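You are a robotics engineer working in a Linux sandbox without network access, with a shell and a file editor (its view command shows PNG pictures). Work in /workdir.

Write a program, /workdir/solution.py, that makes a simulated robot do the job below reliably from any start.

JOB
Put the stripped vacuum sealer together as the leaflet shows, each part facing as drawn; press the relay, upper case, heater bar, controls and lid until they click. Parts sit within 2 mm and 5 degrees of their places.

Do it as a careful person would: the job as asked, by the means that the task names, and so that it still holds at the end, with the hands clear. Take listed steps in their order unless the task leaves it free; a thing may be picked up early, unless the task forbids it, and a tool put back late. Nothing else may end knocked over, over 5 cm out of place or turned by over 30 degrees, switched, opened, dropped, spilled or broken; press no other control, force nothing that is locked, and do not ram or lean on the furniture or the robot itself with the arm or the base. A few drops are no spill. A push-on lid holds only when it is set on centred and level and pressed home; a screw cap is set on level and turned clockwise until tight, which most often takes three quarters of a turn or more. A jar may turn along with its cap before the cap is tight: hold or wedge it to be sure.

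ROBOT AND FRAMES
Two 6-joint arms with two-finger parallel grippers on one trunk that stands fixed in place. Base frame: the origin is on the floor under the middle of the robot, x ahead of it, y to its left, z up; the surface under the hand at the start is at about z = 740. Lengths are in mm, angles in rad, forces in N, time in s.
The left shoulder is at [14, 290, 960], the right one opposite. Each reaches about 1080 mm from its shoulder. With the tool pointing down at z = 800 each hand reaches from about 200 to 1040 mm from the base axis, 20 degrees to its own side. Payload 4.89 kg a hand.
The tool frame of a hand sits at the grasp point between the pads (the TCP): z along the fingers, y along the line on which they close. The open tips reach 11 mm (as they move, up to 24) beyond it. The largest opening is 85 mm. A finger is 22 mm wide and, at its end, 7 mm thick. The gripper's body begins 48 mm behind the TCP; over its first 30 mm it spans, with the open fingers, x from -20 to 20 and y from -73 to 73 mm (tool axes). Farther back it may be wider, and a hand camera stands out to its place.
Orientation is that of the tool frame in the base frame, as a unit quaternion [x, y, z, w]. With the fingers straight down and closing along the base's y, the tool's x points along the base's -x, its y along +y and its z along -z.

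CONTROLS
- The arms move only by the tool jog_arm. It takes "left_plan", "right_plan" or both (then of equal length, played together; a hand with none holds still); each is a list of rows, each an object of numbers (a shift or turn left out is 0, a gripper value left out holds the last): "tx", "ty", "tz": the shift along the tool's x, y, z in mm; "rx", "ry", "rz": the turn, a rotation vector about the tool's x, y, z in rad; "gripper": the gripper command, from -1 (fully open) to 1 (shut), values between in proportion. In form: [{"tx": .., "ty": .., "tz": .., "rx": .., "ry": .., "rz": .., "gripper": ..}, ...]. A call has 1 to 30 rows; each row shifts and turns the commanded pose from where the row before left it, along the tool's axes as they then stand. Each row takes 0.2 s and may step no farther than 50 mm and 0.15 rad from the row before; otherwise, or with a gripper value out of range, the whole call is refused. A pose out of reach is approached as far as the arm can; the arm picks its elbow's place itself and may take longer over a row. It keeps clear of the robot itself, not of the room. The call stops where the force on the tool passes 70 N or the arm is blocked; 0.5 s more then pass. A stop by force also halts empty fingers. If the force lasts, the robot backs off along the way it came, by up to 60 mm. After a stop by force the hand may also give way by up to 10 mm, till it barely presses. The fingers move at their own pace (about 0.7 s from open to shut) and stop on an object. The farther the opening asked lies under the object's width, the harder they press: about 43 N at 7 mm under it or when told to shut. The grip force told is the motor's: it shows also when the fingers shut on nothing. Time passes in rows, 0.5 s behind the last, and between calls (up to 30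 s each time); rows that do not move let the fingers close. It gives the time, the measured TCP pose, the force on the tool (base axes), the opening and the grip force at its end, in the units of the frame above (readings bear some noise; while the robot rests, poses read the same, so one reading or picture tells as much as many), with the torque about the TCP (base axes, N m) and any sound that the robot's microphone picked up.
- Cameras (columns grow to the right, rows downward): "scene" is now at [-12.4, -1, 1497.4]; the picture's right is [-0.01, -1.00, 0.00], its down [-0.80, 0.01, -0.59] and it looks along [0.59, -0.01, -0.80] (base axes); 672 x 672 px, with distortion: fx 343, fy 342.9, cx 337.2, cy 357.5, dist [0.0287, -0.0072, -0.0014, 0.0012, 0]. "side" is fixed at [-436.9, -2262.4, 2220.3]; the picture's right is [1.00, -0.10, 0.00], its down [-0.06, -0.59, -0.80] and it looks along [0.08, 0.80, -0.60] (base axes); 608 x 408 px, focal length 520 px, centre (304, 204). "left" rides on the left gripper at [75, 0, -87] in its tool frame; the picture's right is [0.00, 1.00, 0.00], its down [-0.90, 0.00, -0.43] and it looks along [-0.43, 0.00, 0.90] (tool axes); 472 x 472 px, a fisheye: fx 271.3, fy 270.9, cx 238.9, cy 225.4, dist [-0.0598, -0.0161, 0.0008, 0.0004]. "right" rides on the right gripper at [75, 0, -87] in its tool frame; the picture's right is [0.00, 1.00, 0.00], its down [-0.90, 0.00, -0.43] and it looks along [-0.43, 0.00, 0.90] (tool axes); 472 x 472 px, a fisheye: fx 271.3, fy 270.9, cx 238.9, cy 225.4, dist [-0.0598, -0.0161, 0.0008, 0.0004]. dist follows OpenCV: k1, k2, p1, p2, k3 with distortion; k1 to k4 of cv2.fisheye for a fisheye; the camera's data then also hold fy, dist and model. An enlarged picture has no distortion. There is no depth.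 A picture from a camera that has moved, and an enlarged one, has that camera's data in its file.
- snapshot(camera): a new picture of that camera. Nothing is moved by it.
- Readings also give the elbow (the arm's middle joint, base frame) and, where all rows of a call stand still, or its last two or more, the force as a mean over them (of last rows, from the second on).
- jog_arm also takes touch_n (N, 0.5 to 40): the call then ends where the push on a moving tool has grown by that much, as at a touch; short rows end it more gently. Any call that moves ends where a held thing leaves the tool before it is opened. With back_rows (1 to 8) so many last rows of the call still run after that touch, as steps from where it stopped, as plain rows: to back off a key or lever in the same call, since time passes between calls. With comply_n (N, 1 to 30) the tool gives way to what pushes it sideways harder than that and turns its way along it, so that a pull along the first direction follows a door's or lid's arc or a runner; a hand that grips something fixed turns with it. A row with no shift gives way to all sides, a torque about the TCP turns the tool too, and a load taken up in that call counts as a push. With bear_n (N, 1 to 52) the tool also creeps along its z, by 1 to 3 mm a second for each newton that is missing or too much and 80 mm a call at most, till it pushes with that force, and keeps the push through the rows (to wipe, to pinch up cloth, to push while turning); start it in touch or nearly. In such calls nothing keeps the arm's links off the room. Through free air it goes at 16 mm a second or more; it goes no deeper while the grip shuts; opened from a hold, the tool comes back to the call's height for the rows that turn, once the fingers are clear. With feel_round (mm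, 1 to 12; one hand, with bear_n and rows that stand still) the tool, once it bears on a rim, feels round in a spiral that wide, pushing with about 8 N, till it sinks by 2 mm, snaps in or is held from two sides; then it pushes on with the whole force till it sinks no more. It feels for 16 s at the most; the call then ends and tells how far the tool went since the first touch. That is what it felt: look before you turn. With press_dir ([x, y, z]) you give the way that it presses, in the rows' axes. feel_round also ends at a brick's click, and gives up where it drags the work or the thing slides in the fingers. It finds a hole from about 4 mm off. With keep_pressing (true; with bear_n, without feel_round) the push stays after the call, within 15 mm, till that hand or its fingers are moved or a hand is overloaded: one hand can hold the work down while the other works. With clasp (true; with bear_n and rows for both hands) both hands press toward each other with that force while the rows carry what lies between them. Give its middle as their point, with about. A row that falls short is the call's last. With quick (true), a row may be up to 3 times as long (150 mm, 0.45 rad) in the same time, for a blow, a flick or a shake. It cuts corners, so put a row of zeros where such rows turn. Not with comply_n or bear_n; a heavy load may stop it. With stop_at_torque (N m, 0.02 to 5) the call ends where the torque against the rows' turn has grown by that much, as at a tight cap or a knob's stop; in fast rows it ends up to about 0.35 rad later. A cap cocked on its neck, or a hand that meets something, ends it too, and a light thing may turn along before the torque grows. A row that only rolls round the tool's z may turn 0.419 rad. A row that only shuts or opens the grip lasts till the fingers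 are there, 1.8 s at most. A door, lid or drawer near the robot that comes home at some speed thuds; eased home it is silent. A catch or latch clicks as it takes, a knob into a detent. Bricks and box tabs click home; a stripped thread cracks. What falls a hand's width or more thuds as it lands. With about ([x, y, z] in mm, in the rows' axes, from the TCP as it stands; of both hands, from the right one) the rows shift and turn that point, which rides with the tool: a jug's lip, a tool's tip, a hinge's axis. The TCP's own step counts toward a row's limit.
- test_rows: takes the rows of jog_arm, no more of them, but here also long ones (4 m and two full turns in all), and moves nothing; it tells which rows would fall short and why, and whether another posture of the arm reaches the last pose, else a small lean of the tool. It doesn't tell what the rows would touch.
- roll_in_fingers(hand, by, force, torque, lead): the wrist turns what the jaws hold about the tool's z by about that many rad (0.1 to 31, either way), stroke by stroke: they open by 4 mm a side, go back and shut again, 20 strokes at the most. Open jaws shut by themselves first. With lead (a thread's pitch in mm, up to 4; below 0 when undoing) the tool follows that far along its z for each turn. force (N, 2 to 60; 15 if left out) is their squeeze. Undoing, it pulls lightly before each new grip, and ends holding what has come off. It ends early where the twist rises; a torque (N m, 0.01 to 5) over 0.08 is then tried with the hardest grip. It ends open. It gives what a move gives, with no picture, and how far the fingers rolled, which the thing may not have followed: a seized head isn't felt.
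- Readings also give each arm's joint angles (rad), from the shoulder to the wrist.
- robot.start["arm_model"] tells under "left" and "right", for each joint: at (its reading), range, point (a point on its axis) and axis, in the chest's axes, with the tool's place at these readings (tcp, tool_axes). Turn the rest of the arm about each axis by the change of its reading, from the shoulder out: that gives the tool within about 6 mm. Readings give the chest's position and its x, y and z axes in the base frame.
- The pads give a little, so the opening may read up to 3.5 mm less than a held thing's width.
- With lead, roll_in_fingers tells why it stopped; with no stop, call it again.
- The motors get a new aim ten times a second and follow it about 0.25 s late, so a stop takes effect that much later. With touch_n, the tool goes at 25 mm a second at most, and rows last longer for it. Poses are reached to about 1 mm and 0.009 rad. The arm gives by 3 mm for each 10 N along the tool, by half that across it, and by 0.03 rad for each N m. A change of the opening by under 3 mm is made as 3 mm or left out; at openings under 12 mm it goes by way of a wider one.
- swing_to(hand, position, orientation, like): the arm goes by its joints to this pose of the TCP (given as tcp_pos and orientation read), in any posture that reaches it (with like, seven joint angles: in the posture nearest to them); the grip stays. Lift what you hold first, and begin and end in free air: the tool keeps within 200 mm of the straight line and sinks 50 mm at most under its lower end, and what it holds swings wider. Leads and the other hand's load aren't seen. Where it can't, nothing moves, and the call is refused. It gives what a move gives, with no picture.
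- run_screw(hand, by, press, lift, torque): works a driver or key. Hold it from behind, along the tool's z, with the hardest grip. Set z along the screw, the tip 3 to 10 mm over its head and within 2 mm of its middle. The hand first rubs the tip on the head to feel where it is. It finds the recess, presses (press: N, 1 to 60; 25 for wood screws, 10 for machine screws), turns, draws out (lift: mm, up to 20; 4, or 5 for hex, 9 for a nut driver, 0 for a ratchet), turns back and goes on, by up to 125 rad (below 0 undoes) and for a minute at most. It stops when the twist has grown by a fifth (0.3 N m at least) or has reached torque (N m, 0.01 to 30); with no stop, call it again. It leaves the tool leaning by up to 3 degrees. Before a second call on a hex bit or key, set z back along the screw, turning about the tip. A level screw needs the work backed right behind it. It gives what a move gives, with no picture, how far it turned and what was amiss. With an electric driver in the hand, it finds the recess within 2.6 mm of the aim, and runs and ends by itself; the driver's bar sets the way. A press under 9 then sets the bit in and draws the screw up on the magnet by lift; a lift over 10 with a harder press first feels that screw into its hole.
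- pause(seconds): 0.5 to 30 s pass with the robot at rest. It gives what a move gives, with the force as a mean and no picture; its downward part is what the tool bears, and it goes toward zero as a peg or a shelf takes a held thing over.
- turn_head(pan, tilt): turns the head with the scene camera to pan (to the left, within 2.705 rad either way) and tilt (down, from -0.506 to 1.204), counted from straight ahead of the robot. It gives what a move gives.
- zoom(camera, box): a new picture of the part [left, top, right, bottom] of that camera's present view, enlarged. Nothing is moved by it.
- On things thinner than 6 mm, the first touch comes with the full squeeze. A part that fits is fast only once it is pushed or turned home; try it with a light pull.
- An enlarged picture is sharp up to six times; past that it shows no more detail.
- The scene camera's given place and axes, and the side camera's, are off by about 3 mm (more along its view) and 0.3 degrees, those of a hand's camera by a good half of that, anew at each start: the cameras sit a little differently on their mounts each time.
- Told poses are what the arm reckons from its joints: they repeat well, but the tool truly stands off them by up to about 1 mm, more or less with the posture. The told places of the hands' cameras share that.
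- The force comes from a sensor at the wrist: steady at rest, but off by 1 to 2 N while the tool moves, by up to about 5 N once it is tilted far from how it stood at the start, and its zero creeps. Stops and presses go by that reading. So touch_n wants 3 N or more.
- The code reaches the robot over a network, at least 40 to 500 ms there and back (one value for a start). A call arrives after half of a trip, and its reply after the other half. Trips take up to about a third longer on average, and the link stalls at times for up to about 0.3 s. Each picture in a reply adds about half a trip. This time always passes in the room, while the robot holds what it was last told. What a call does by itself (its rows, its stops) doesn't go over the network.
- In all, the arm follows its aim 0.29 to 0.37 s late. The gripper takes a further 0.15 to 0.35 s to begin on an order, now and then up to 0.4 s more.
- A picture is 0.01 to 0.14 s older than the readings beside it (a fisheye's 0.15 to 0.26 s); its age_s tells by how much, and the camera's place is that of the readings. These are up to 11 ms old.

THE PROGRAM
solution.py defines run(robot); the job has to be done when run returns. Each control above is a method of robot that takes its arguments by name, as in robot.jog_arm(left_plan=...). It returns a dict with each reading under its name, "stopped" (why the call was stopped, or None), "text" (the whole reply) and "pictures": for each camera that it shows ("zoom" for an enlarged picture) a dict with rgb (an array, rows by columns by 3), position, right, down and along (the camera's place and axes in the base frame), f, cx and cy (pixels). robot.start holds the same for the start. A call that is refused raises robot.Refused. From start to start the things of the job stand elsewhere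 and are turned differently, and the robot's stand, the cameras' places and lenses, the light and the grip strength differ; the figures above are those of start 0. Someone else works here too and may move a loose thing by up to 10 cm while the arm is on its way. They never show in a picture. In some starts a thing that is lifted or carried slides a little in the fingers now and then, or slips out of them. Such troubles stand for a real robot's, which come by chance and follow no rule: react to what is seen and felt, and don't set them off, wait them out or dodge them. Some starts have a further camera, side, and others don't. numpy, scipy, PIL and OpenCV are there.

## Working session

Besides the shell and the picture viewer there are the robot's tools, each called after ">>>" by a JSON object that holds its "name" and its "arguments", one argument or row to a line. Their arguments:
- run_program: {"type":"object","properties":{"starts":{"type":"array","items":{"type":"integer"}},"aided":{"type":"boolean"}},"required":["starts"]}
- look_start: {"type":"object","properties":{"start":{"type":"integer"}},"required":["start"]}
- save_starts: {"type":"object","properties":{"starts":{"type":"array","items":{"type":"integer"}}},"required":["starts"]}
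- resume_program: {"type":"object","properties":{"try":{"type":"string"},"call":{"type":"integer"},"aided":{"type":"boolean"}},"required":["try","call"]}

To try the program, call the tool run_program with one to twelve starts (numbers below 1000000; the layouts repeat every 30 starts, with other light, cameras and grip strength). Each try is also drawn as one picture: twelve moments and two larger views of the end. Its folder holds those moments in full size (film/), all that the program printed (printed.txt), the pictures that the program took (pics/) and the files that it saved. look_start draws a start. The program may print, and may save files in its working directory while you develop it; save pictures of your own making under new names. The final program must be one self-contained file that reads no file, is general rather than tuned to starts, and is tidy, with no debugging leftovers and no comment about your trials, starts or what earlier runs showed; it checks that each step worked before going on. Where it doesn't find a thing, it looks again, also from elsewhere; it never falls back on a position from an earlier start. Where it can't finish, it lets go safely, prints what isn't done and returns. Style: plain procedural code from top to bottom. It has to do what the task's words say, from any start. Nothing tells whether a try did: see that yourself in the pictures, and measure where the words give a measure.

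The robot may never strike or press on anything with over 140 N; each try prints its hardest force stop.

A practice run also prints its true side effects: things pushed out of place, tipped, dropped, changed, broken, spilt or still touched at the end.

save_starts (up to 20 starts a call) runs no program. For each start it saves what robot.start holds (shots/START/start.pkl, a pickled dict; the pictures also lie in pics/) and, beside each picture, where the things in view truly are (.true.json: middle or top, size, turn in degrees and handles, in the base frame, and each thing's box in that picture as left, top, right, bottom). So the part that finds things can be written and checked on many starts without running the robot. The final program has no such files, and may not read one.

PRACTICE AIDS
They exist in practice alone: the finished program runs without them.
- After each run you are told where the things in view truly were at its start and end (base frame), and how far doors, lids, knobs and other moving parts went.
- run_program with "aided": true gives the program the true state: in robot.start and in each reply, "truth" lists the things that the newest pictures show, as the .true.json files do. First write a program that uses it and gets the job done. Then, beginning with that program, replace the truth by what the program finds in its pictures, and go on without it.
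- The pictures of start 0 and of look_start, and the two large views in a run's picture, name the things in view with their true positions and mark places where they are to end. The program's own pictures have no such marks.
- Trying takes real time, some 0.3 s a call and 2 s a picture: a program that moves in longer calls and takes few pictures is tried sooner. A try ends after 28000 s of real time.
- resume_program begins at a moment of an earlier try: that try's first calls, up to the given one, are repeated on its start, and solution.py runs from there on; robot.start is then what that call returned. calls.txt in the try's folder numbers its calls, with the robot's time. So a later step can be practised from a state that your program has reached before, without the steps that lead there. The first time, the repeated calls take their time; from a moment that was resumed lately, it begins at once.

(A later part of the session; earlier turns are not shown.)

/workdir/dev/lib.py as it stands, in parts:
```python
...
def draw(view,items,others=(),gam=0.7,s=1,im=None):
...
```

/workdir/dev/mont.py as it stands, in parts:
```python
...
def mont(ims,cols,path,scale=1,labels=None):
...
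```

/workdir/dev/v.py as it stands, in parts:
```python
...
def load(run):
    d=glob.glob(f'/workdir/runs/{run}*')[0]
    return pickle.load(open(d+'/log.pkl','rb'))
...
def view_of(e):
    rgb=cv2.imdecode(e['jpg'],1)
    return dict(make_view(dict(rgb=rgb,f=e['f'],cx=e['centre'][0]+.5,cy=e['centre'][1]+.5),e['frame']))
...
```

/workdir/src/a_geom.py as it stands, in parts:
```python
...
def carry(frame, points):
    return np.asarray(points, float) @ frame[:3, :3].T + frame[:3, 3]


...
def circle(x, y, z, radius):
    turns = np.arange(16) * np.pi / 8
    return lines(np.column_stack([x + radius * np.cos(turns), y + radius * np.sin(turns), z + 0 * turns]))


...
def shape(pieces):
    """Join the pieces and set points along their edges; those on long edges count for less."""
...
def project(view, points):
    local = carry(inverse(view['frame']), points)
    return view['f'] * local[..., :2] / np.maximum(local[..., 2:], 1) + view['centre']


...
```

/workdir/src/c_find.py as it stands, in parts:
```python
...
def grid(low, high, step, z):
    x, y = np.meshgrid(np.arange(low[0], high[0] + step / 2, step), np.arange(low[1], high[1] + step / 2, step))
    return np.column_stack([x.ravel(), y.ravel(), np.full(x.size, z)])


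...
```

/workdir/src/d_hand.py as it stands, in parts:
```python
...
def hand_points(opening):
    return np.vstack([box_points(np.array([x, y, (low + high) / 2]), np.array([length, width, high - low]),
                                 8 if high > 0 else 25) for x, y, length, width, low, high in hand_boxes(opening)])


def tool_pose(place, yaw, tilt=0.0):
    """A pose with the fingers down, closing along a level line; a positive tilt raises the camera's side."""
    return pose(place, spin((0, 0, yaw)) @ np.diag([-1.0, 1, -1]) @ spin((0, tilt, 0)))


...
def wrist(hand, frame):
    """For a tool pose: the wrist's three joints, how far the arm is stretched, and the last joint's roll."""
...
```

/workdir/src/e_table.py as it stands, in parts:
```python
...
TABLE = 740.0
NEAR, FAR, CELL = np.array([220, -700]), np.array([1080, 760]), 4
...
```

>>> {"name": "run_program", "arguments": {
  "starts": [0,1,2,3]
}}

```text
start 0: the program ran to its end; ended at 1089 s after 512 calls; force stops 0; side effects: none; picture: runs/014_start0/film.png
truly, at the start (base frame, mm): lower case middle [542.0, -50.0, 754.0], turned -173.0 degrees; transformer middle [463.0, -365.0, 759.0], turned -179.0 degrees; small pump middle [618.0, -453.0, 757.0], turned -41.0 degrees; air valve middle [508.0, -288.0, 757.0], turned -26.0 degrees; air filter middle [579.0, -276.0, 750.0], turned 5.0 degrees; air pipe middle [823.0, -459.0, 748.0], turned 33.0 degrees; control board middle [760.0, -324.0, 748.0], turned -89.0 degrees; drip tray middle [644.0, 440.0, 747.0], turned 27.0 degrees; oblong gasket middle [779.0, 247.0, 746.0], turned 173.0 degrees; relay middle [700.0, -324.0, 747.0], turned 82.0 degrees; upper case middle [796.0, -44.0, 766.0], turned -89.0 degrees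; heater bar middle [632.0, 316.0, 746.0], turned -6.0 degrees; lid catch middle [665.0, -286.0, 746.0], turned 93.0 degrees; lid catch middle [745.0, -414.0, 746.0], turned 51.0 degrees; green key top middle [894.0, -340.0, 747.0], turned 78.0 degrees; orange key top middle [886.0, -403.0, 747.0], turned 154.0 degrees
truly, at the end (base frame, mm): lower case middle [542.0, -50.0, 754.0], turned -173.0 degrees; transformer middle [639.0, -79.0, 765.0], turned -173.0 degrees; small pump middle [547.0, -90.0, 763.0], turned -173.0 degrees; air valve middle [457.0, -100.0, 763.0], turned 7.0 degrees; air filter middle [439.0, -38.0, 756.0], turned 12.0 degrees; air pipe middle [488.0, -97.0, 781.0], turned 6.0 degrees; control board middle [591.0, -18.0, 759.0], turned 7.0 degrees; drip tray middle [539.0, -30.0, 781.0], turned 7.0 degrees; oblong gasket middle [539.0, -30.0, 784.0], turned -173.0 degrees; relay middle [491.0, -31.0, 756.0], turned 7.0 degrees; upper case middle [542.0, -50.0, 786.0], turned -173.0 degrees; heater bar middle [535.0, 5.0, 780.0], turned 7.0 degrees; lid catch middle [666.0, -4.0, 783.0], turned -173.0 degrees; lid catch middle [410.0, -36.0, 783.0], turned -173.0 degrees; green key top middle [515.0, -96.0, 804.0], turned 7.0 degrees; orange key top middle [480.0, -100.0, 804.0], turned -172.0 degrees
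the fingers missed the heater; trying again
the fingers missed the heater; trying again
the fingers missed the heater; trying again
the heater is not home; trying again
the right hand did not reach its aim; trying again
The sealer is put together.

start 1: the program ran to its end; ended at 944 s after 449 calls; force stops 0; side effects: none; picture: runs/014_start1/film.png
truly, at the start (base frame, mm): lower case middle [504.0, -18.0, 754.0], turned -92.0 degrees; transformer middle [432.0, -207.0, 759.0], turned -115.0 degrees; small pump middle [426.0, -388.0, 757.0], turned 178.0 degrees; air valve middle [372.0, -332.0, 757.0], turned -40.0 degrees; air filter middle [723.0, -206.0, 750.0], turned -150.0 degrees; air pipe middle [747.0, -418.0, 748.0], turned 94.0 degrees; control board middle [796.0, -282.0, 748.0], turned -2.0 degrees; drip tray middle [617.0, 370.0, 747.0], turned -21.0 degrees; oblong gasket middle [625.0, 282.0, 746.0], turned -1.0 degrees; relay middle [671.0, -326.0, 747.0], turned 110.0 degrees; upper case middle [693.0, -15.0, 766.0], turned -90.0 degrees; heater bar middle [526.0, 462.0, 746.0], turned 171.0 degrees; lid catch middle [592.0, -292.0, 746.0], turned 82.0 degrees; lid catch middle [357.0, -152.0, 746.0], turned 173.0 degrees; green key top middle [599.0, -165.0, 747.0], turned 79.0 degrees; orange key top middle [524.0, -331.0, 747.0], turned 157.0 degrees
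truly, at the end (base frame, mm): lower case middle [497.0, -18.0, 754.0], turned -95.0 degrees; transformer middle [546.0, 71.0, 765.0], turned -95.0 degrees; small pump middle [537.0, -22.0, 763.0], turned -96.0 degrees; air valve middle [528.0, -111.0, 763.0], turned -95.0 degrees; air filter middle [463.0, -116.0, 756.0], turned -149.0 degrees; air pipe middle [532.0, -81.0, 781.0], turned 85.0 degrees; control board middle [477.0, 36.0, 759.0], turned 84.0 degrees; drip tray middle [476.0, -16.0, 781.0], turned -95.0 degrees; oblong gasket middle [476.0, -16.0, 784.0], turned -96.0 degrees; relay middle [467.0, -63.0, 756.0], turned 84.0 degrees; upper case middle [497.0, -18.0, 786.0], turned -96.0 degrees; heater bar middle [442.0, -13.0, 780.0], turned 84.0 degrees; lid catch middle [479.0, 113.0, 783.0], turned 84.0 degrees; lid catch middle [455.0, -144.0, 783.0], turned -95.0 degrees; green key top middle [535.0, -54.0, 804.0], turned 84.0 degrees; orange key top middle [532.0, -89.0, 804.0], turned 85.0 degrees
the right hand did not reach its aim; trying again
the right hand did not reach its aim; trying again
The sealer is put together.

start 2: the program ran to its end; ended at 1222 s after 526 calls; force stops 1, the hardest at 86 N; side effects: none; picture: runs/014_start2/film.png
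truly, at the start (base frame, mm): lower case middle [578.0, 135.0, 754.0], turned -90.0 degrees; transformer middle [505.0, -67.0, 759.0], turned -108.0 degrees; small pump middle [806.0, -247.0, 757.0], turned 164.0 degrees; air valve middle [591.0, -266.0, 757.0], turned -100.0 degrees; air filter middle [816.0, -172.0, 750.0], turned 21.0 degrees; air pipe middle [754.0, -65.0, 748.0], turned -67.0 degrees; control board middle [466.0, -135.0, 748.0], turned 4.0 degrees; drip tray middle [510.0, 572.0, 747.0], turned 46.0 degrees; oblong gasket middle [466.0, 448.0, 746.0], turned 169.0 degrees; relay middle [653.0, -221.0, 747.0], turned -178.0 degrees; upper case middle [739.0, 151.0, 766.0], turned -89.0 degrees; heater bar middle [751.0, 517.0, 746.0], turned -13.0 degrees; lid catch middle [693.0, -184.0, 746.0], turned -144.0 degrees; lid catch middle [457.0, -359.0, 746.0], turned -166.0 degrees; green key top middle [604.0, -166.0, 747.0], turned 109.0 degrees; orange key top middle [446.0, -235.0, 747.0], turned 41.0 degrees
truly, at the end (base frame, mm): lower case middle [576.0, 134.0, 754.0], turned -91.0 degrees; transformer middle [618.0, 227.0, 765.0], turned -91.0 degrees; small pump middle [616.0, 134.0, 763.0], turned -91.0 degrees; air valve middle [614.0, 44.0, 763.0], turned -91.0 degrees; air filter middle [549.0, 35.0, 756.0], turned 23.0 degrees; air pipe middle [615.0, 74.0, 781.0], turned -91.0 degrees; control board middle [552.0, 187.0, 759.0], turned -91.0 degrees; drip tray middle [555.0, 135.0, 781.0], turned 89.0 degrees; oblong gasket middle [555.0, 135.0, 784.0], turned 89.0 degrees; relay middle [550.0, 87.0, 756.0], turned 89.0 degrees; upper case middle [576.0, 134.0, 786.0], turned -91.0 degrees; heater bar middle [521.0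, 135.0, 780.0], turned -91.0 degrees; lid catch middle [548.0, 264.0, 783.0], turned -91.0 degrees; lid catch middle [543.0, 6.0, 783.0], turned -91.0 degrees; green key top middle [617.0, 101.0, 804.0], turned 89.0 degrees; orange key top middle [616.0, 67.0, 804.0], turned 89.0 degrees
the filter is not where it was seen; trying again
solution.py:1544: UserWarning: Gimbal lock detected. Setting third angle to zero since it is not possible to uniquely determine all angles.
  if after: after(r, *a, **k)
the right hand was stopped on its way; trying again
the fingers missed the blue key; trying again
the blue key is not where it was seen; trying again
The sealer is put together.

start 3: the program ran to its end; ended at 408 s after 198 calls; force stops 0; side effects: none; picture: runs/014_start3/film.png
truly, at the start (base frame, mm): lower case middle [493.0, -84.0, 754.0], turned -88.0 degrees; transformer middle [480.0, -414.0, 759.0], turned 71.0 degrees; small pump middle [580.0, -454.0, 757.0], turned -30.0 degrees; air valve middle [317.0, -287.0, 757.0], turned -55.0 degrees; air filter middle [675.0, -258.0, 750.0], turned 172.0 degrees; air pipe middle [727.0, -456.0, 748.0], turned -44.0 degrees; control board middle [736.0, -290.0, 748.0], turned -90.0 degrees; drip tray middle [545.0, 303.0, 747.0], turned -176.0 degrees; oblong gasket middle [557.0, 243.0, 746.0], turned -3.0 degrees; relay middle [528.0, -304.0, 747.0], turned -68.0 degrees; upper case middle [688.0, -72.0, 766.0], turned -92.0 degrees; heater bar middle [545.0, 368.0, 746.0], turned 1.0 degrees; lid catch middle [649.0, -311.0, 746.0], turned 14.0 degrees; lid catch middle [478.0, -310.0, 746.0], turned 148.0 degrees; green key top middle [572.0, -390.0, 747.0], turned -149.0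 degrees; orange key top middle [299.0, -390.0, 747.0], turned 4.0 degrees
truly, at the end (base frame, mm): lower case middle [493.0, -84.0, 754.0], turned -88.0 degrees; transformer middle [530.0, 11.0, 765.0], turned 92.0 degrees; small pump middle [533.0, -83.0, 763.0], turned -88.0 degrees; air valve middle [537.0, -173.0, 763.0], turned -88.0 degrees; air filter middle [472.0, -184.0, 756.0], turned 168.0 degrees; air pipe middle [535.0, -143.0, 781.0], turned -88.0 degrees; control board middle [466.0, -33.0, 759.0], turned -88.0 degrees; drip tray middle [545.0, 303.0, 747.0], turned -176.0 degrees; oblong gasket middle [557.0, 243.0, 746.0], turned -3.0 degrees; relay middle [470.0, -133.0, 756.0], turned -88.0 degrees; upper case middle [647.0, -73.0, 766.0], turned -92.0 degrees; heater bar middle [545.0, 368.0, 746.0], turned 1.0 degrees; lid catch middle [649.0, -311.0, 746.0], turned 14.0 degrees; lid catch middle [478.0, -310.0, 746.0], turned 148.0 degrees; green key top middle [572.0, -390.0, 747.0], turned -149.0 degrees; orange key top middle [299.0, -390.0, 747.0], turned 4.0 degrees
the upper case is not where it was seen; trying again
the upper case lies so that it cannot be gripped; trying again
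the upper case lies so that it cannot be gripped; trying again
the upper case lies so that it cannot be gripped; trying again
the upper case lies so that it cannot be gripped; trying again
the upper case lies so that it cannot be gripped; trying again
the upper case lies so that it cannot be gripped; trying again
the upper case lies so that it cannot be gripped; trying again
the upper case lies so that it cannot be gripped; trying again
the upper case lies so that it cannot be gripped; trying again
the upper case lies so that it cannot be gripped; trying again
the upper case lies so that it cannot be gripped; trying again
Not fitted: upper case, tray, heater, gasket, knob, catch, catch, blue key, orange key, green key, display, lid
```

```bash
cd /workdir; python3 dev/s.py 014; ls runs/014_start0/film
```

```text
# 014_start0
 c91 c93 SURVEY
valve@18: s38 l58 l55 l54 s84 l95 t56 T C71 h57 h64 C49 >10.7 >-0.0 [-0.4]
pump@42: s38 l68 l68 t66 T C67 h66 h68 C62 >10.3 >0.2 [-0.6]
transformer@61: s37 l57 t57 T C66 h59 h60 C52 >10.4 >-0.1 [-0.4]
pipe@80: s69 l78 t65 T C71 h66 h71 C63 >13.4 >-0.6 [-1.3]
filter@99: s91 l98 t60 T C75 h64 h72 C56 >10.3 >-0.4 [-0.5]
relay@118: Prt0 s87 l91 l70 l69 s86 l90 l73 l71 k1.70 k0.30 Prt0 t70 T s87 l96 t67 T C69 h55 h77 C75 >9.7 SNAP >0.2
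board@147: s62 l81 t72 T C65 h83 h84 C61 >13.0 >-0.1 [-0.3]
upper case@166: s38 l80 l80 l78 t69 T C71 h83 h84 >12.5 >2.9 SNAP >1.5
tray@186: s90 l84 t71 T C74 h77 h81 C73 >0.7 >0.2 [-0.2] [-0.2]
heater@215: s61 l97 !the fingers missed the heater! Pls33 s19 l42 l42 l41 Pls33 !the fingers missed the heater! Plf44 s32 l57 l56 l48 Pls33 !the fingers missed the heater! Plf44 s37 l58 l55 Pls33 t59 T C74 h64 h88 C73 >9.8 >1.5 >-2.8 [3.8] !the heater is not home! s27 l82 l74 t83 T C73 h89 h91 C72 >13.7 >0.5 >-0.5 SNAP
gasket@286: s63 l79 t74 T C74 h79 h80 C72 >1.9 >0.5 [-0.7] [-0.8]
knob@315: s75 l80 t58 T C80 h54 h62 C62 >14.9 >1.0 SNAP >-2.4
catch@332: Prt1 s60 l70 l49 s72 l71 k1.40 Prt1 t57 T s49 l64 t65 T C73 h53 h66 C74 >10.1 >-1.1 SNAP >-5.0
catch@362: Prt1 s51 l66 l51 k1.50 Prt13 !the right hand did not reach its aim! Prf40 s57 l68 l55 k1.30 Prf40 t67 T Prt1 s61 l69 l51 Prt1 t54 T s50 l63 t62 T C76 h53 h57 C67 >12.0 >1.7 SNAP >-1.7
blue key@407: s85 l90 k0.00 t67 T C82 h52 h77 C75 >9.4 SNAP >-0.9
orange key@422: s82 l98 s85 l96 k0.10 t68 T C80 h70 h86 C66 >10.3 SNAP >-0.9
green key@442: s83 l96 s89 l96 k0.00 t74 T C79 h55 h77 C69 >9.4 SNAP >-0.5
display@461: s50 l90 t62 T C71 h64 h69 C72 >11.3 >1.6 SNAP >0.3
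lid@479: s58 l70 l75 l41 t70 T C71 h55 h63 C65 >12.7 >9.0 h52 h65 C66 >9.0 >5.5 >5.4 h68 h68 C67 >12.4 >4.3 SNAP >-0.3
end 664 s real, 512 calls, 161 views
# 014_start1
 c88 c90 SURVEY
valve@18: s43 l56 l56 l56 s80 l94 t57 T C59 h56 h61 C44 >10.3 >0.5 [-0.3]
pump@42: s42 l66 l62 l62 t57 T C52 h62 h66 C60 >10.7 >-0.6 [-0.3]
transformer@61: s49 l58 t50 T C61 h53 h54 C51 >10.3 >0.3 [-0.4]
pipe@80: s78 l84 t62 T C50 h73 h75 C57 >12.5 >-0.2 [-0.8]
filter@99: s90 l98 t50 T C60 h52 h60 C45 >11.8 >0.3 [-0.2]
relay@118: Prt0 s89 l91 l72 l71 k1.70 k0.10 Prt2 t74 T !the right hand did not reach its aim! !the right hand did not reach its aim! s89 l95 t60 T C66 h60 h70 C67 >11.2 >1.2 SNAP >-0.5
board@152: Prs21 s23 l45 l45 l76 Prs23 t60 T C59 h73 h75 C48 >11.6 >-0.5 [-0.2]
upper case@173: s54 l77 l77 l76 t73 T C62 h76 h77 >13.0 >1.9 SNAP >0.4
tray@193: s81 l81 t71 T C70 h69 h80 C73 >2.1 >-2.0 [-0.0] [-0.1]
heater@222: Pls29 s55 l89 l88 l77 Pls30 t91 T C70 h86 h88 C68 >12.9 >0.2 >0.2 SNAP [-0.3]
gasket@245: s67 l76 t78 T C72 h79 h80 C72 >1.6 >0.8 [-0.9] [-0.5]
knob@273: s77 l74 t58 T C73 h55 h62 C58 >15.1 >9.0 h56 h61 C57 >14.7 >9.0 FEEL >1.4 SNAP >-3.7
catch@295: Prt2 s57 l55 l41 k1.20 Prt2 t49 T s41 l61 t59 T C63 h55 h61 C66 >12.6 >1.7 SNAP >-2.0
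catch@322: Plt11 s58 l57 l49 k1.40 Plt14 t60 T s45 l54 t63 T C72 h61 h60 C64 >14.4 >1.1 SNAP >-1.9
blue key@352: s81 l94 t51 T C67 h67 h82 C68 >9.0 SNAP >-1.5
orange key@367: s76 l89 k0.00 t45 T C79 h53 h74 C65 >9.6 >5.6 h73 h75 C71 >10.7 SNAP >-0.6
green key@386: s84 l89 k0.20 t78 T C72 h60 h73 C68 >11.6 >6.7 h69 h83 C67 >7.6 SNAP >-1.7
display@405: s38 l89 t54 T C67 h61 h66 C71 >10.4 >1.7 SNAP >-0.5
lid@421: s64 l75 l54 t67 T C72 h66 h69 C62 >13.2 >9.3 h67 h71 C64 >12.1 >9.5 FEEL >4.2 SNAP >1.1
end 615 s real, 449 calls, 132 views
# 014_start2
 c90 c92 SURVEY
valve@18: s46 l62 l52 l58 s82 l94 t60 T C59 h63 h65 C51 >10.4 >0.4 [0.1]
pump@43: s42 l67 l63 t64 T C60 h67 h69 C66 >10.6 >0.0 [0.1]
transformer@62: s37 l59 t49 T C61 h60 h60 C53 >10.6 >-0.3 [-0.7]
pipe@83: s72 l77 t64 T C54 h66 h68 C65 >12.7 >-0.6 [-1.5]
filter@102: s16 !the filter is not where it was seen! SURVEY s41 l60 l58 l49 Prt0 s81 l98 t61 T C60 h61 h67 C44 >10.5 >-0.3 [0.1]
relay@143: Prt0 s91 l94 l73 l72 k1.70 k0.10 Prt1 t77 T s92 l94 k0.20 t73 T C66 h63 h74 C71 >12.4 >4.5 SNAP >0.8
board@171: s50 l78 t80 T C54 h71 h72 C51 >12.9 >-0.4 [-0.4]
upper case@191: s60 l70 t58 T C57 h66 h72 >13.6 >3.6 SNAP >1.6
tray@211: s73 l69 t66 T C78 h71 h79 C75 >1.8 >1.7 >1.7 [-0.6] [-0.6]
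heater@240: s51 l91 t89 T C73 h87 h88 C69 >12.8 >1.3 >-0.5 SNAP [-0.4]
gasket@263: s57 l79 t73 T C70 h73 h77 C68 >0.6 >-0.1 [-1.0] [-1.1]
knob@291: s62 l67 t54 T C74 h49 h57 C59 >15.0 >1.8 >-3.9 SNAP
catch@307: Prf40 s48 l69 l43 k1.10 Prf40 t62 T Prt0 s57 l62 l47 k1.40 Prt0 t61 T s30 l42 l43 l47 t63 T C77 h62 h68 C66 >13.0 >1.5 SNAP >-1.5
catch@348: Prt1 s53 l54 l46 k1.60 Prt26 !the right hand was stopped on its way! Prf40 s47 l60 l51 l51 k1.30 Prf40 t72 T Prt0 s61 l68 l39 k1.10 Prt0 t66 T s49 l47 t71 T C73 h65 h71 C65 >13.4 >1.4 SNAP >-0.8
blue key@395: s78 l96 k0.10 !the fingers missed the blue key! s00 !the blue key is not where it was seen! SURVEY s65 l78 s85 l94 l72 l70 t79 T C77 h69 h88 C70 >9.9 SNAP >-0.3
orange key@441: s84 l93 t52 T C72 h50 h78 C53 >10.3 >5.5 h75 h75 C56 >10.6 SNAP >-0.5
green key@460: s86 l89 k0.00 t78 T C73 h74 h87 C63 >10.4 SNAP >0.1
display@475: s35 l80 t49 T C75 h59 h64 C73 >10.9 >5.2 h56 h65 C70 >11.0 >5.1 FEEL >2.0 SNAP >-0.9
lid@498: s53 l64 l65 l40 t65 T C69 h63 h66 C56 >11.9 >9.3 h64 h65 C53 >12.6 >8.9 FEEL >4.7 SNAP >-6.3
end 729 s real, 526 calls, 151 views
# 014_start3
 c94 c91 SURVEY
valve@18: s43 l57 l57 l47 s78 l91 t61 T C62 h56 h62 C47 >11.2 >0.8 [0.2]
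pump@42: s47 l63 l63 t52 T C55 h59 h61 C54 >10.5 >0.6 [-0.0]
transformer@61: s46 l60 t50 T C62 h54 h55 C53 >10.6 >0.6 [0.1]
pipe@80: s76 l82 t56 T C52 h65 h71 C64 >13.4 >-0.3 [-0.7]
filter@99: s89 l98 s89 l99 t59 T C61 h53 h65 C49 >11.2 >4.1 >0.6 [-0.0]
relay@122: Prt1 s91 l93 l73 l76 k1.90 k0.30 Prt0 t73 T s84 l93 t67 T C66 h67 h79 C68 >10.2 >1.5 SNAP >-0.3
board@149: s59 l80 t62 T C53 h74 h76 C52 >12.2 >-0.0 [0.1]
upper case@169: s12 !the upper case is not where it was seen! SURVEY s44 l67 l66 !the upper case lies so that it cannot be gripped! !the upper case lies so that it cannot be gripped! !the upper case lies so that it cannot be gripped! !the upper case lies so that it cannot be gripped! !the upper case lies so that it cannot be gripped! !the upper case lies so that it cannot be gripped! !the upper case lies so that it cannot be gripped! !the upper case lies so that it cannot be gripped! !the upper case lies so that it cannot be gripped! !the upper case lies so that it cannot be gripped! !the upper case lies so that it cannot be gripped!
end 340 s real, 198 calls, 53 views
00_0s.png
01_63s.png
02_90s.png
03_130s.png
04_189s.png
05_270s.png
06_339s.png
07_472s.png
08_655s.png
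09_860s.png
10_953s.png
11_1089s.png
```

View /workdir/runs/014_start0/film.png

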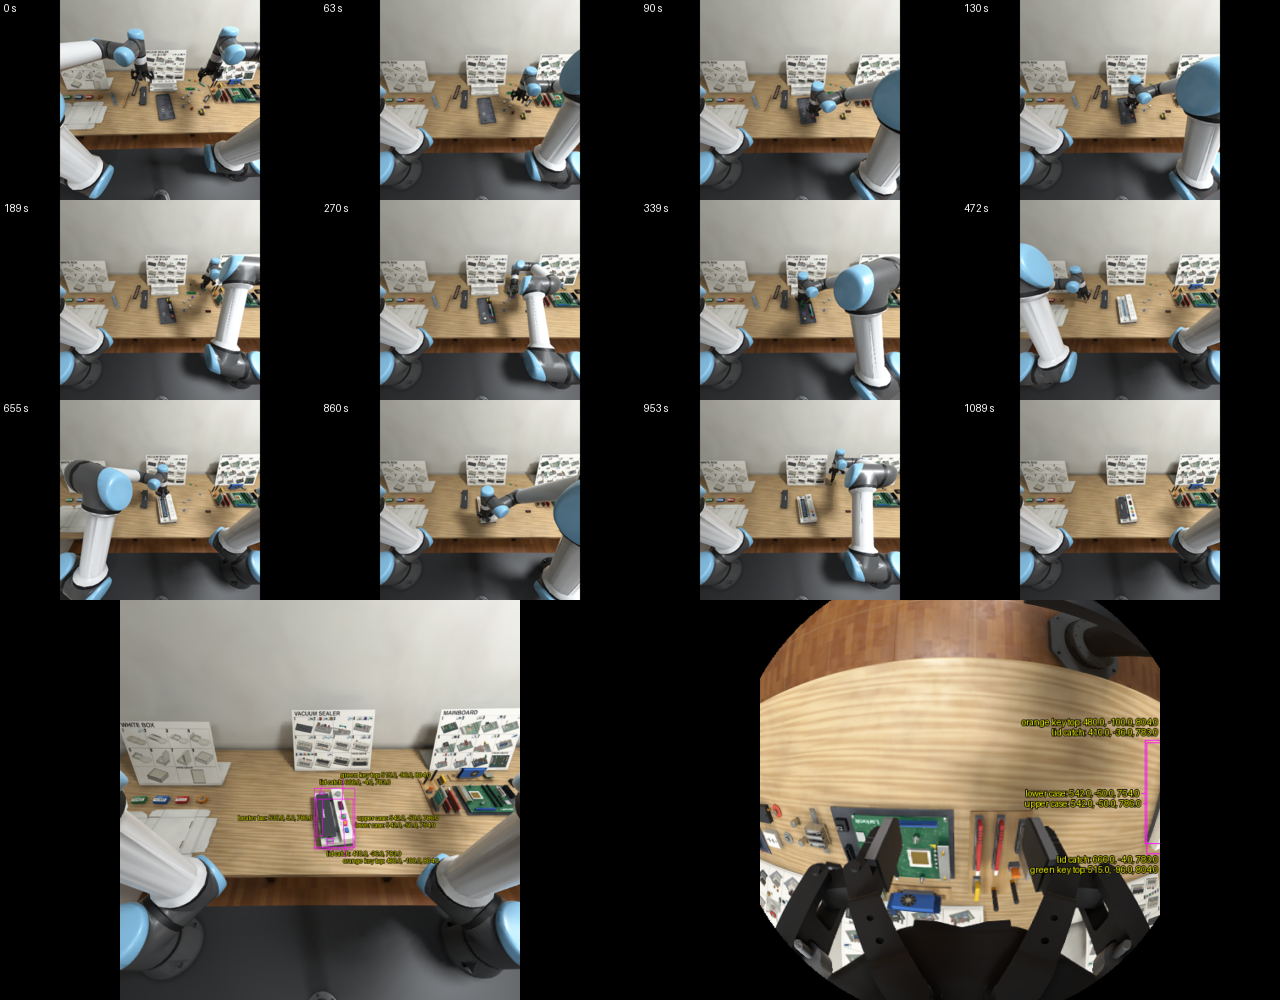

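```bash
cd /workdir && awk '/== heater/,/== gasket/' runs/014_start0/log.txt | cut -c1-200 | sed -n '1,16p'; for s in 0 1 2; do grep -B5 "HITCH.*hand" runs/014_start$s/log.txt | cut -c1-420 | grep -v "best\|cuts"; done; python3 dev/v.py 014_start0 | tr ' ' '\n' | grep "heater\|key\|lid" | tr '\n' ' '
```

```text
== heater (call 215, 335 s real)
  plan 2.7 left 10 24 seat
   #216 t467 l n13  -> [628.6 320.6 883.1] y-6.1 t0.1 F[1.5, -1.2, -0.6] w70.7/0 
     sightings v64 ['0.61', '0.31', '0.24', '0.23', '0.20', '0.19']
     best v65 locate heater m0.97 d[0.0 0.0 -0.0 | 0.0 0.0 0.0]
  located heater [632.3 316.3 740.7 | -0.0 0.0 174.4] [632.28 316.27 746.75]
  plan 2.7 left 10 24 seat
   #220 t472 l n6  -> [632.2 315.7 813.4] y-5.6 t0.0 F[1.0, -0.6, 0.6] w23.6/0 
   #221 t475 l n10 {'touch_n': 8} -> [633.  316.3 775.8] y-5.6 t-0.1 F[-0.9, -1.4, 4.8] w23.6/0 
   #222 t477 l n1  -> [633.2 316.6 773.5] y-5.6 t-0.1 F[1.0, -0.6, 0.3] w0.0/34 
   #223 t478 l n1  -> [633.2 316.6 773.6] y-5.6 t-0.1 F[1.0, -0.5, 0.6] w23.9/0 
 HITCH the fingers missed the heater
   #224 t480 l n3  -> [632.3 316.6 889.6] y-5.6 t-0.2 F[1.7, -1.2, 0.1] w23.9/0 
  plan 32.7 left 10 24 seat
   #225 t483 l n5  -> [632.5 316.4 883.8] y-5.6 t-0.1 F[1.1, -1.1, -0.4] w70.1/0 
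     sightings v67 ['0.19', '0.15', '0.13', '0.12', '0.11', '0.09']
  located catch [751.1 -407.1 745.8 | -44.4 90.0 -173.2] [ 745.45 -414.1   745.79]
  plan 13.2 right 24.0 38.0 turn
   #367 t784 r n11  -> [ 735.9 -427.5  812.3] y51.6 t-32.7 F[0.9, -0.6, 16.9] w37.5/0 
   #368 t786 r n3  -> [ 736.1 -426.4  812.9] y50.8 t-33.0 F[-0.2, -0.2, 27.0] w37.5/0 
 HITCH the right hand did not reach its aim
   #125 t258 r n1  -> [ 687.3 -319.3  763.9] y19.6 t53.3 F[3.8, 0.3, 2.7] w20.0/33 the right wrist leant on something, up to 51 N | hardest press of base, trunk or arm so far: 52 N
  held [3.4 0.6 32.0 | 143.3 -0.3 -89.8] vs plan [0.5 0.4 0.3 | -0.3 1.1 0.2]
   #127 t262 r n15  -> [ 415.5 -321.7  795.2] y-6.3 t-24.8 F[-1.0, -0.1, -2.3] w20.0/33 right hand out of reach, approached as far as the arm can: row 13 (row 13: the arm would meet the robot's body; short by 16.0 mm and 0.087 rad) | the right wrist leant on something, up to 36 N | hardest press of base, trunk or arm so far: 52 N
   #128 t263 r n2  -> [ 415.5 -321.6  795.3] y-6.3 t-24.8 F[-0.5, -0.4, -2.1] w20.0/33 right hand out of reach, approached as far as the arm can: row 1 (row 1: the arm would meet the robot's body; short by 20.0 mm and 0.105 rad) | hardest press of base, trunk or arm so far: 52 N
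 HITCH the right hand did not reach its aim
   #129 t266 r n3  -> [ 416.9 -321.7  890.5] y-6.3 t-24.8 F[-0.9, -0.6, -2.3] w20.0/33 hardest press of base, trunk or arm so far: 52 N
   #130 t268 r n5  -> [ 418.8 -343.9  859.3] y-6.4 t-28.2 F[-0.7, -0.3, -1.6] w20.0/34 right hand out of reach, approached as far as the arm can: row 2 (row 2: the arm would meet the robot's body; short by 6.0 mm and 0.0 rad) | hardest press of base, trunk or arm so far: 52 N
   #131 t269 r n3  -> [ 418.8 -343.9  859.4] y-6.4 t-28.2 F[-0.6, -0.5, -2.0] w20.0/33 right hand out of reach, approached as far as the arm can: row 1 (row 1: the arm would meet the robot's body; short by 32.0 mm and 0.052 rad) | hardest press of base, trunk or arm so far: 52 N
 HITCH the right hand did not reach its aim
  located catch [448.6 -362.1 746.3 | -143.0 90.0 -128.9] [ 457.37 -359.92  746.34]
  plan 25.6 right 24.0 38.0 turn
   #353 t825 r n17  -> [ 477.8 -354.4  823.6] y14.5 t44.8 F[-4.2, -2.4, 61.5] w38.1/0 
   #354 t826 r n4  -> [ 481.1 -354.9  822.2] y14.4 t43.5 F[3.0, -1.0, 0.9] w38.1/0 stops so far: 1, the hardest at 86 N | stopped in row 2 (right hand): the force on the tool passed its limit at 86 N (the readings are from after the stop); the commanded pose is now the measured one
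 HITCH the right hand was stopped on its way
64:locate:heater 65:locate:heater 66:locate:heater 67:locate:heater 68:locate:heater 69:locate:heater 70:locate:heater 71:locate:heater 72:locate:heater 73:locate:heater 74:locate:heater 75:locate:heater 76:take:heater 77:take:heater 78:bring_over:heater 79:line_up:heater 80:line_up:heater 81:locate:heater 82:locate:heater 83:locate:heater 84:take:heater 85:take:heater 86:bring_over:heater 87:line_up:heater 88:line_up:heater key key key key key key key key key key key key key key key key key key key 149:locate:lid 150:locate:lid 151:locate:lid 152:take:lid 153:take:lid 154:bring_over:lid 155:line_up:lid 156:line_up:lid 157:line_up:lid 158:line_up:lid 159:line_up:lid 160:line_up:lid 
```

```bash
cd /workdir && grep -h "leant\|hardest press" runs/014_start*/log.txt | grep -o "the [a-z]* [a-z ]* leant[^|]*" | sort | uniq -c; sed -n '/== relay/,/held/p' runs/014_start1/log.txt | cut -c1-200 | grep "#\|plan"; cat > dev/w.py <<'E'
from v import *
ims=[]
for run,hand,P,yaw,tilt in (('014_start0','right',(736,-427,812),51,-33),('014_start1','right',(687,-319,764),19.6,53.3),('014_start2','right',(478,-354,823),14.5,44.8)):
    e=[e for e in load(run)['views'] if e['tag'].startswith('survey')][0];v=view_of(e)
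    im=draw(v,[]).copy();Tl=tool_pose(P,np.radians(yaw),np.radians(tilt));W=wrist(hand,Tl)
    print(run,W['joints'],W['stretch'],W['roll'])
    c=e['clutter'];cells=grid(NEAR,FAR,CELL,TABLE);ch=c.ravel()
    for p,h in zip(project(v,cells[ch>0][::3]),ch[ch>0][::3]): cv2.circle(im,tuple(p.astype(int)),1,(255,int(min(h,255)),0),-1)
    for p in carry(Tl,hand_points(38)): cv2.circle(im,tuple(project(v,np.r_[p[:2],740]).astype(int)),1,(0,255,0),-1)
    for p in W['joints']: cv2.circle(im,tuple(project(v,np.r_[p[:2],740]).astype(int)),9,(0,0,255),2);cv2.line(im,*[tuple(project(v,q).astype(int)) for q in (p,np.r_[p[:2],740])],(0,0,255),1)
    ims.append(im[:,im.shape[1]//2-150:])
print([i.shape for i in ims]);mont(ims,3,'pics/m.png',.62)
E
python3 dev/w.py
```

```text
      1 the right wrist leant on something, up to 15 N
      1 the right wrist leant on something, up to 36 N 
      1 the right wrist leant on something, up to 40 N 
      1 the right wrist leant on something, up to 51 N 
      1 the right wrist leant on something, up to 52 N 
  plan 0.5 right 20.0 34.0 turn
   #119 t247 r n12  -> [ 742.3 -295.3  814.2] y22.8 t-0.0 F[-0.3, 0.4, -1.0] w70.5/0 
  plan 2.3 right 20.0 34.0 turn
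   #122 t252 r n12  -> [ 686.3 -319.9  803.9] y19.9 t54.3 F[3.5, -0.1, 0.0] w34.5/0 the right wrist leant on something, up to 15 N
   #123 t255 r n10 {'touch_n': 8} -> [ 691.1 -320.   772.3] y19.6 t53.2 F[2.7, 0.0, 0.1] w34.5/0 the right wrist leant on something, up to 40 N | hardest press of base, trunk or arm so far: 40 N
   #124 t256 r n3 {'touch_n': 8} -> [ 688.8 -319.6  766.5] y19.6 t52.9 F[3.0, -0.2, -0.1] w34.5/0 the right wrist leant on something, up to 52 N | hardest press of base, trunk or arm so far: 52 N
   #125 t258 r n1  -> [ 687.3 -319.3  763.9] y19.6 t53.3 F[3.8, 0.3, 2.7] w20.0/33 the right wrist leant on something, up to 51 N | hardest press of base, trunk or arm so far: 52 N
  held [3.4 0.6 32.0 | 143.3 -0.3 -89.8] vs plan [0.5 0.4 0.3 | -0.3 1.1 0.2]
014_start0 [[ 653.05 -529.43 1014.96]
 [ 562.56 -490.6   997.57]
 [ 509.99 -613.1   997.57]] 491.11108537368114 1.2458815161948342
014_start1 [[ 869.79 -253.91  908.63]
 [ 808.3  -256.39  987.45]
 [ 813.68 -389.59  987.45]] 754.7899579228916 0.18391251810527098
014_start2 [[ 643.09 -311.3   994.72]
 [ 570.66 -308.23 1063.59]
 [ 565.01 -441.41 1063.59]] 515.9683420411137 0.21269689913745835
[(953, 1456, 3), (949, 1452, 3), (917, 1449, 3)]
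```

View /workdir/pics/m.png

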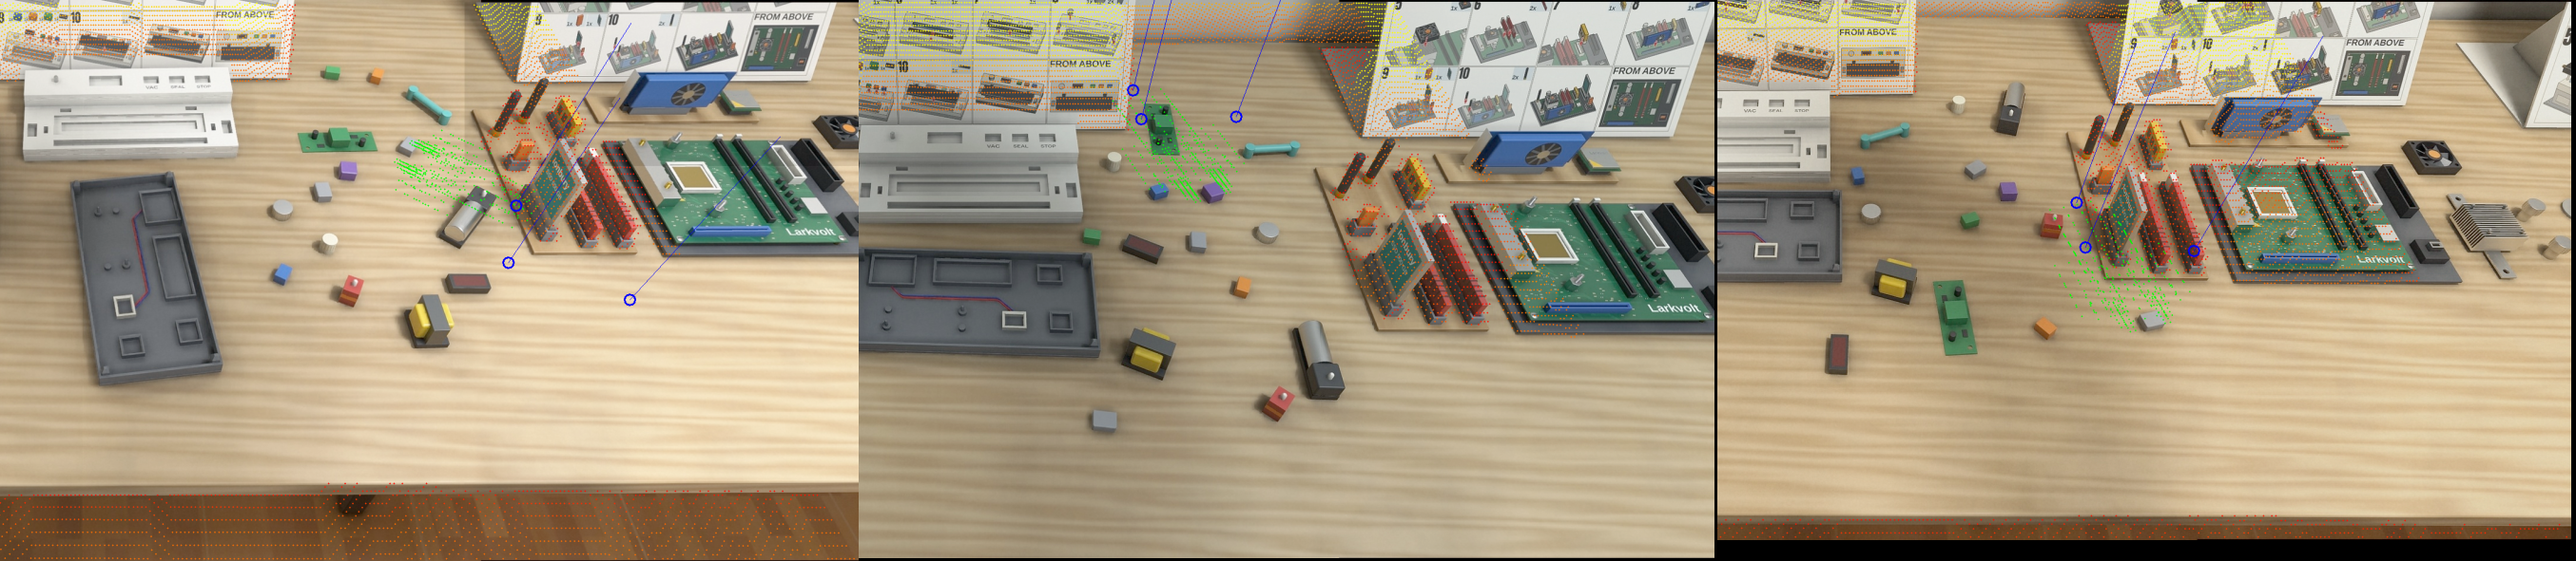

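```bash
cd /workdir && python3 dev/v.py 014_start0 | tr ' ' '\n' | awk -F: '$1>=128 && $1<=148' | tr '\n' ' '; sed -n '/== blue key/,/== orange/p' runs/014_start0/log.txt | cut -c1-160 | grep "best\|held\|located"; sed -n '/== lid/,$p' runs/014_start0/log.txt | cut -c1-160 | grep -v "refit_load\|plan" | sed -n '5,40p'; grep -h "test_rows" -r dev/*.py | head -3; python3 dev/v.py 014_start0 65,67r,131,133,152,155,156,153,160 3 1
```

```text
128:bring_over:blue 129:line_up:blue 130:locate:orange 131:locate:orange 132:locate:orange 133:locate:orange 134:take:orange 135:bring_over:orange 136:line_up:orange 137:locate:green 138:locate:green 139:locate:green 140:locate:green 141:take:green 142:bring_over:green 143:line_up:green 144:locate:display 145:locate:display 146:take:display 147:bring_over:display 148:line_up:display      best v126 locate blue key m0.90 d[-0.1 -0.1 -0.0 | 0.0 -0.0 -0.0]
  located blue key [536.5 -216.3 739.7 | -0.0 -0.0 147.5] [ 536.48 -216.32  746.73]
     best v127 take blue key m0.67 d[0.2 0.4 0.0 | -0.0 -0.0 0.4]
  held [0.0 0.4 32.5 | 180.0 0.3 179.6] vs plan [0.2 0.4 0.2 | 0.0 -0.3 -0.4]
     best v128 refit_case built m0.82 d[-0.1 0.4 0.0 | -0.0 0.0 0.2]
     best v129 refit_load blue key m0.52 d[0.3 -0.1 0.2 | -0.1 0.0 -0.0]
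     best v129 refit_load blue key m0.77 d[1.5 0.1 -1.9 | 0.1 0.3 0.1]
     best v129 refit_case built m0.75 d[0.0 -0.3 -0.0 | -0.0 -0.0 -0.1]
     best v150 locate lid m0.70 d[1.1 0.1 -0.0 | -0.0 0.0 -0.2]
     best v150 locate lid m0.75 d[-0.6 -2.1 0.0 | -0.0 -0.0 -1.4]
     best v150 locate lid m0.41 d[0.5 0.7 -0.0 | 0.0 -0.0 -0.7]
  located lid [673.0 154.2 741.0 | 0.0 -0.0 3.1] [672.66 160.18 752.47]
   #485 t1026 l n6  -> [672.8 153.3 817.4] y3.3 t0.4 F[0.8, -1.2, -0.4] w70.4/0 
   #486 t1029 l n10 {'touch_n': 8} -> [673.  154.4 777.9] y3.3 t0.4 F[1.4, -1.6, -0.4] w70.4/0 
   #487 t1031 l n1  -> [673.1 154.4 778.1] y3.3 t0.4 F[1.5, -1.1, -0.9] w57.4/41 
     best v152 take lid m0.70 d[-1.4 0.4 -0.0 | -0.0 0.0 -0.5]
   #490 t1038 l n28  -> [537.6 -21.8 866. ] y-172.3 t-0.0 F[1.7, -0.8, -1.7] w57.4/41 
     best v154 refit_case built m0.71 d[-1.0 -0.4 0.0 | -0.0 -0.0 0.1]
   #492 t1044 l n16 {'touch_n': 6} -> [536.1 -21.6 824.2] y-172.3 t-0.0 F[1.5, -1.3, -2.2] w57.4/41 
     best v155 refit_case built m0.65 d[0.2 0.3 0.0 | 0.0 -0.0 0.0]
   #495 t1047 l n1  -> [536.  -21.9 823.8] y-172.3 t0.8 F[1.4, -1.0, -1.6] w57.4/41 
      to go 12.7 off [-0.    0.29]
   #496 t1050 l n25 {'touch_n': 10} -> [536.4 -21.9 820.1] y-172.3 t0.2 F[2.8, -1.6, 0.3] w57.4/41 TOUCH 10 
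      to go 9.0 off [-0.01  0.69]
   #497 t1052 l n4  -> [536.3 -21.9 824.2] y-172.4 t0.8 F[1.9, -0.8, -2.7] w57.4/41 
     best v157 refit_case built m0.66 d[0.4 0.1 0.0 | 0.0 -0.0 -0.1]
   #500 t1055 l n1  -> [536.5 -21.2 823.7] y-172.9 t-0.7 F[1.2, -0.4, -1.7] w57.4/41 
      to go 9.0 off [-0.27 -0.1 ]
   #501 t1058 l n21 {'touch_n': 10} -> [536.4 -21.4 820.2] y-172.7 t-0.1 F[1.9, -0.3, 0.9] w57.4/42 TOUCH 10 
      to go 5.5 off [-0.6   0.76]
   #502 t1062 l n29 {'touch_n': 34} -> [536.6 -21.9 820.1] y-172.8 t-0.2 F[2.3, -0.6, 1.5] w57.4/41 TOUCH 18 
      to go 5.4 off [-0.6   0.78]
   #503 t1064 l n4  -> [536.6 -21.1 827.3] y-172.8 t-0.8 F[1.0, -1.1, -1.2] w57.4/41 
     best v159 refit_case built m0.67 d[-0.2 -0.1 0.0 | 0.0 -0.0 0.1]
   #506 t1067 l n1  -> [535.5 -21.3 827.1] y-172.8 t-0.7 F[1.1, -0.6, -1.6] w57.4/41 
      to go 12.4 off [ 0.46 -0.19]
   #507 t1071 l n24 {'touch_n': 10} -> [536.5 -20.6 819. ] y-172.7 t-0.2 F[2.3, 0.4, -1.1] w57.4/41 TOUCH 15 
      to go 4.3 off [-0.98 -1.32]
   #508 t1076 l n28 {'touch_n': 34} -> [537.4 -20.1 814.4] y-172.7 t-0.4 F[3.4, 1.6, 0.3] w57.4/41 heard: snap | TOUCH 22 
      to go -0.3 off [-1.77 -1.63]
   #509 t1078 l n1  -> [537.4 -20.1 814.4] y-172.7 t-0.4 F[0.4, -1.1, -0.6] w60.1/0 
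   #510 t1080 l n1  -> [534.9 -21.  838.7] y-172.7 t-0.3 F[1.6, -0.7, -1.1] w60.1/0 
   #512 t1089 l n37  -> [ 422.8  662.5 1022.4] y0.0 t0.6 F[0.8, -1.4, 0.0] w70.1/0 
end 664 s real, 512 calls, 161 views
            r=robot.test_rows(right_plan=rows_to(*pose(h),np.array([1620,0,1150.]),down(30),n=4));print({k:v for k,v in r.items() if k!='pictures'})
            r=robot.test_rows(right_plan=rows_to(*pose(h),np.array([620,0,1100.]),down(30),n=4));print({k:v for k,v in r.items() if k!='pictures'})
```

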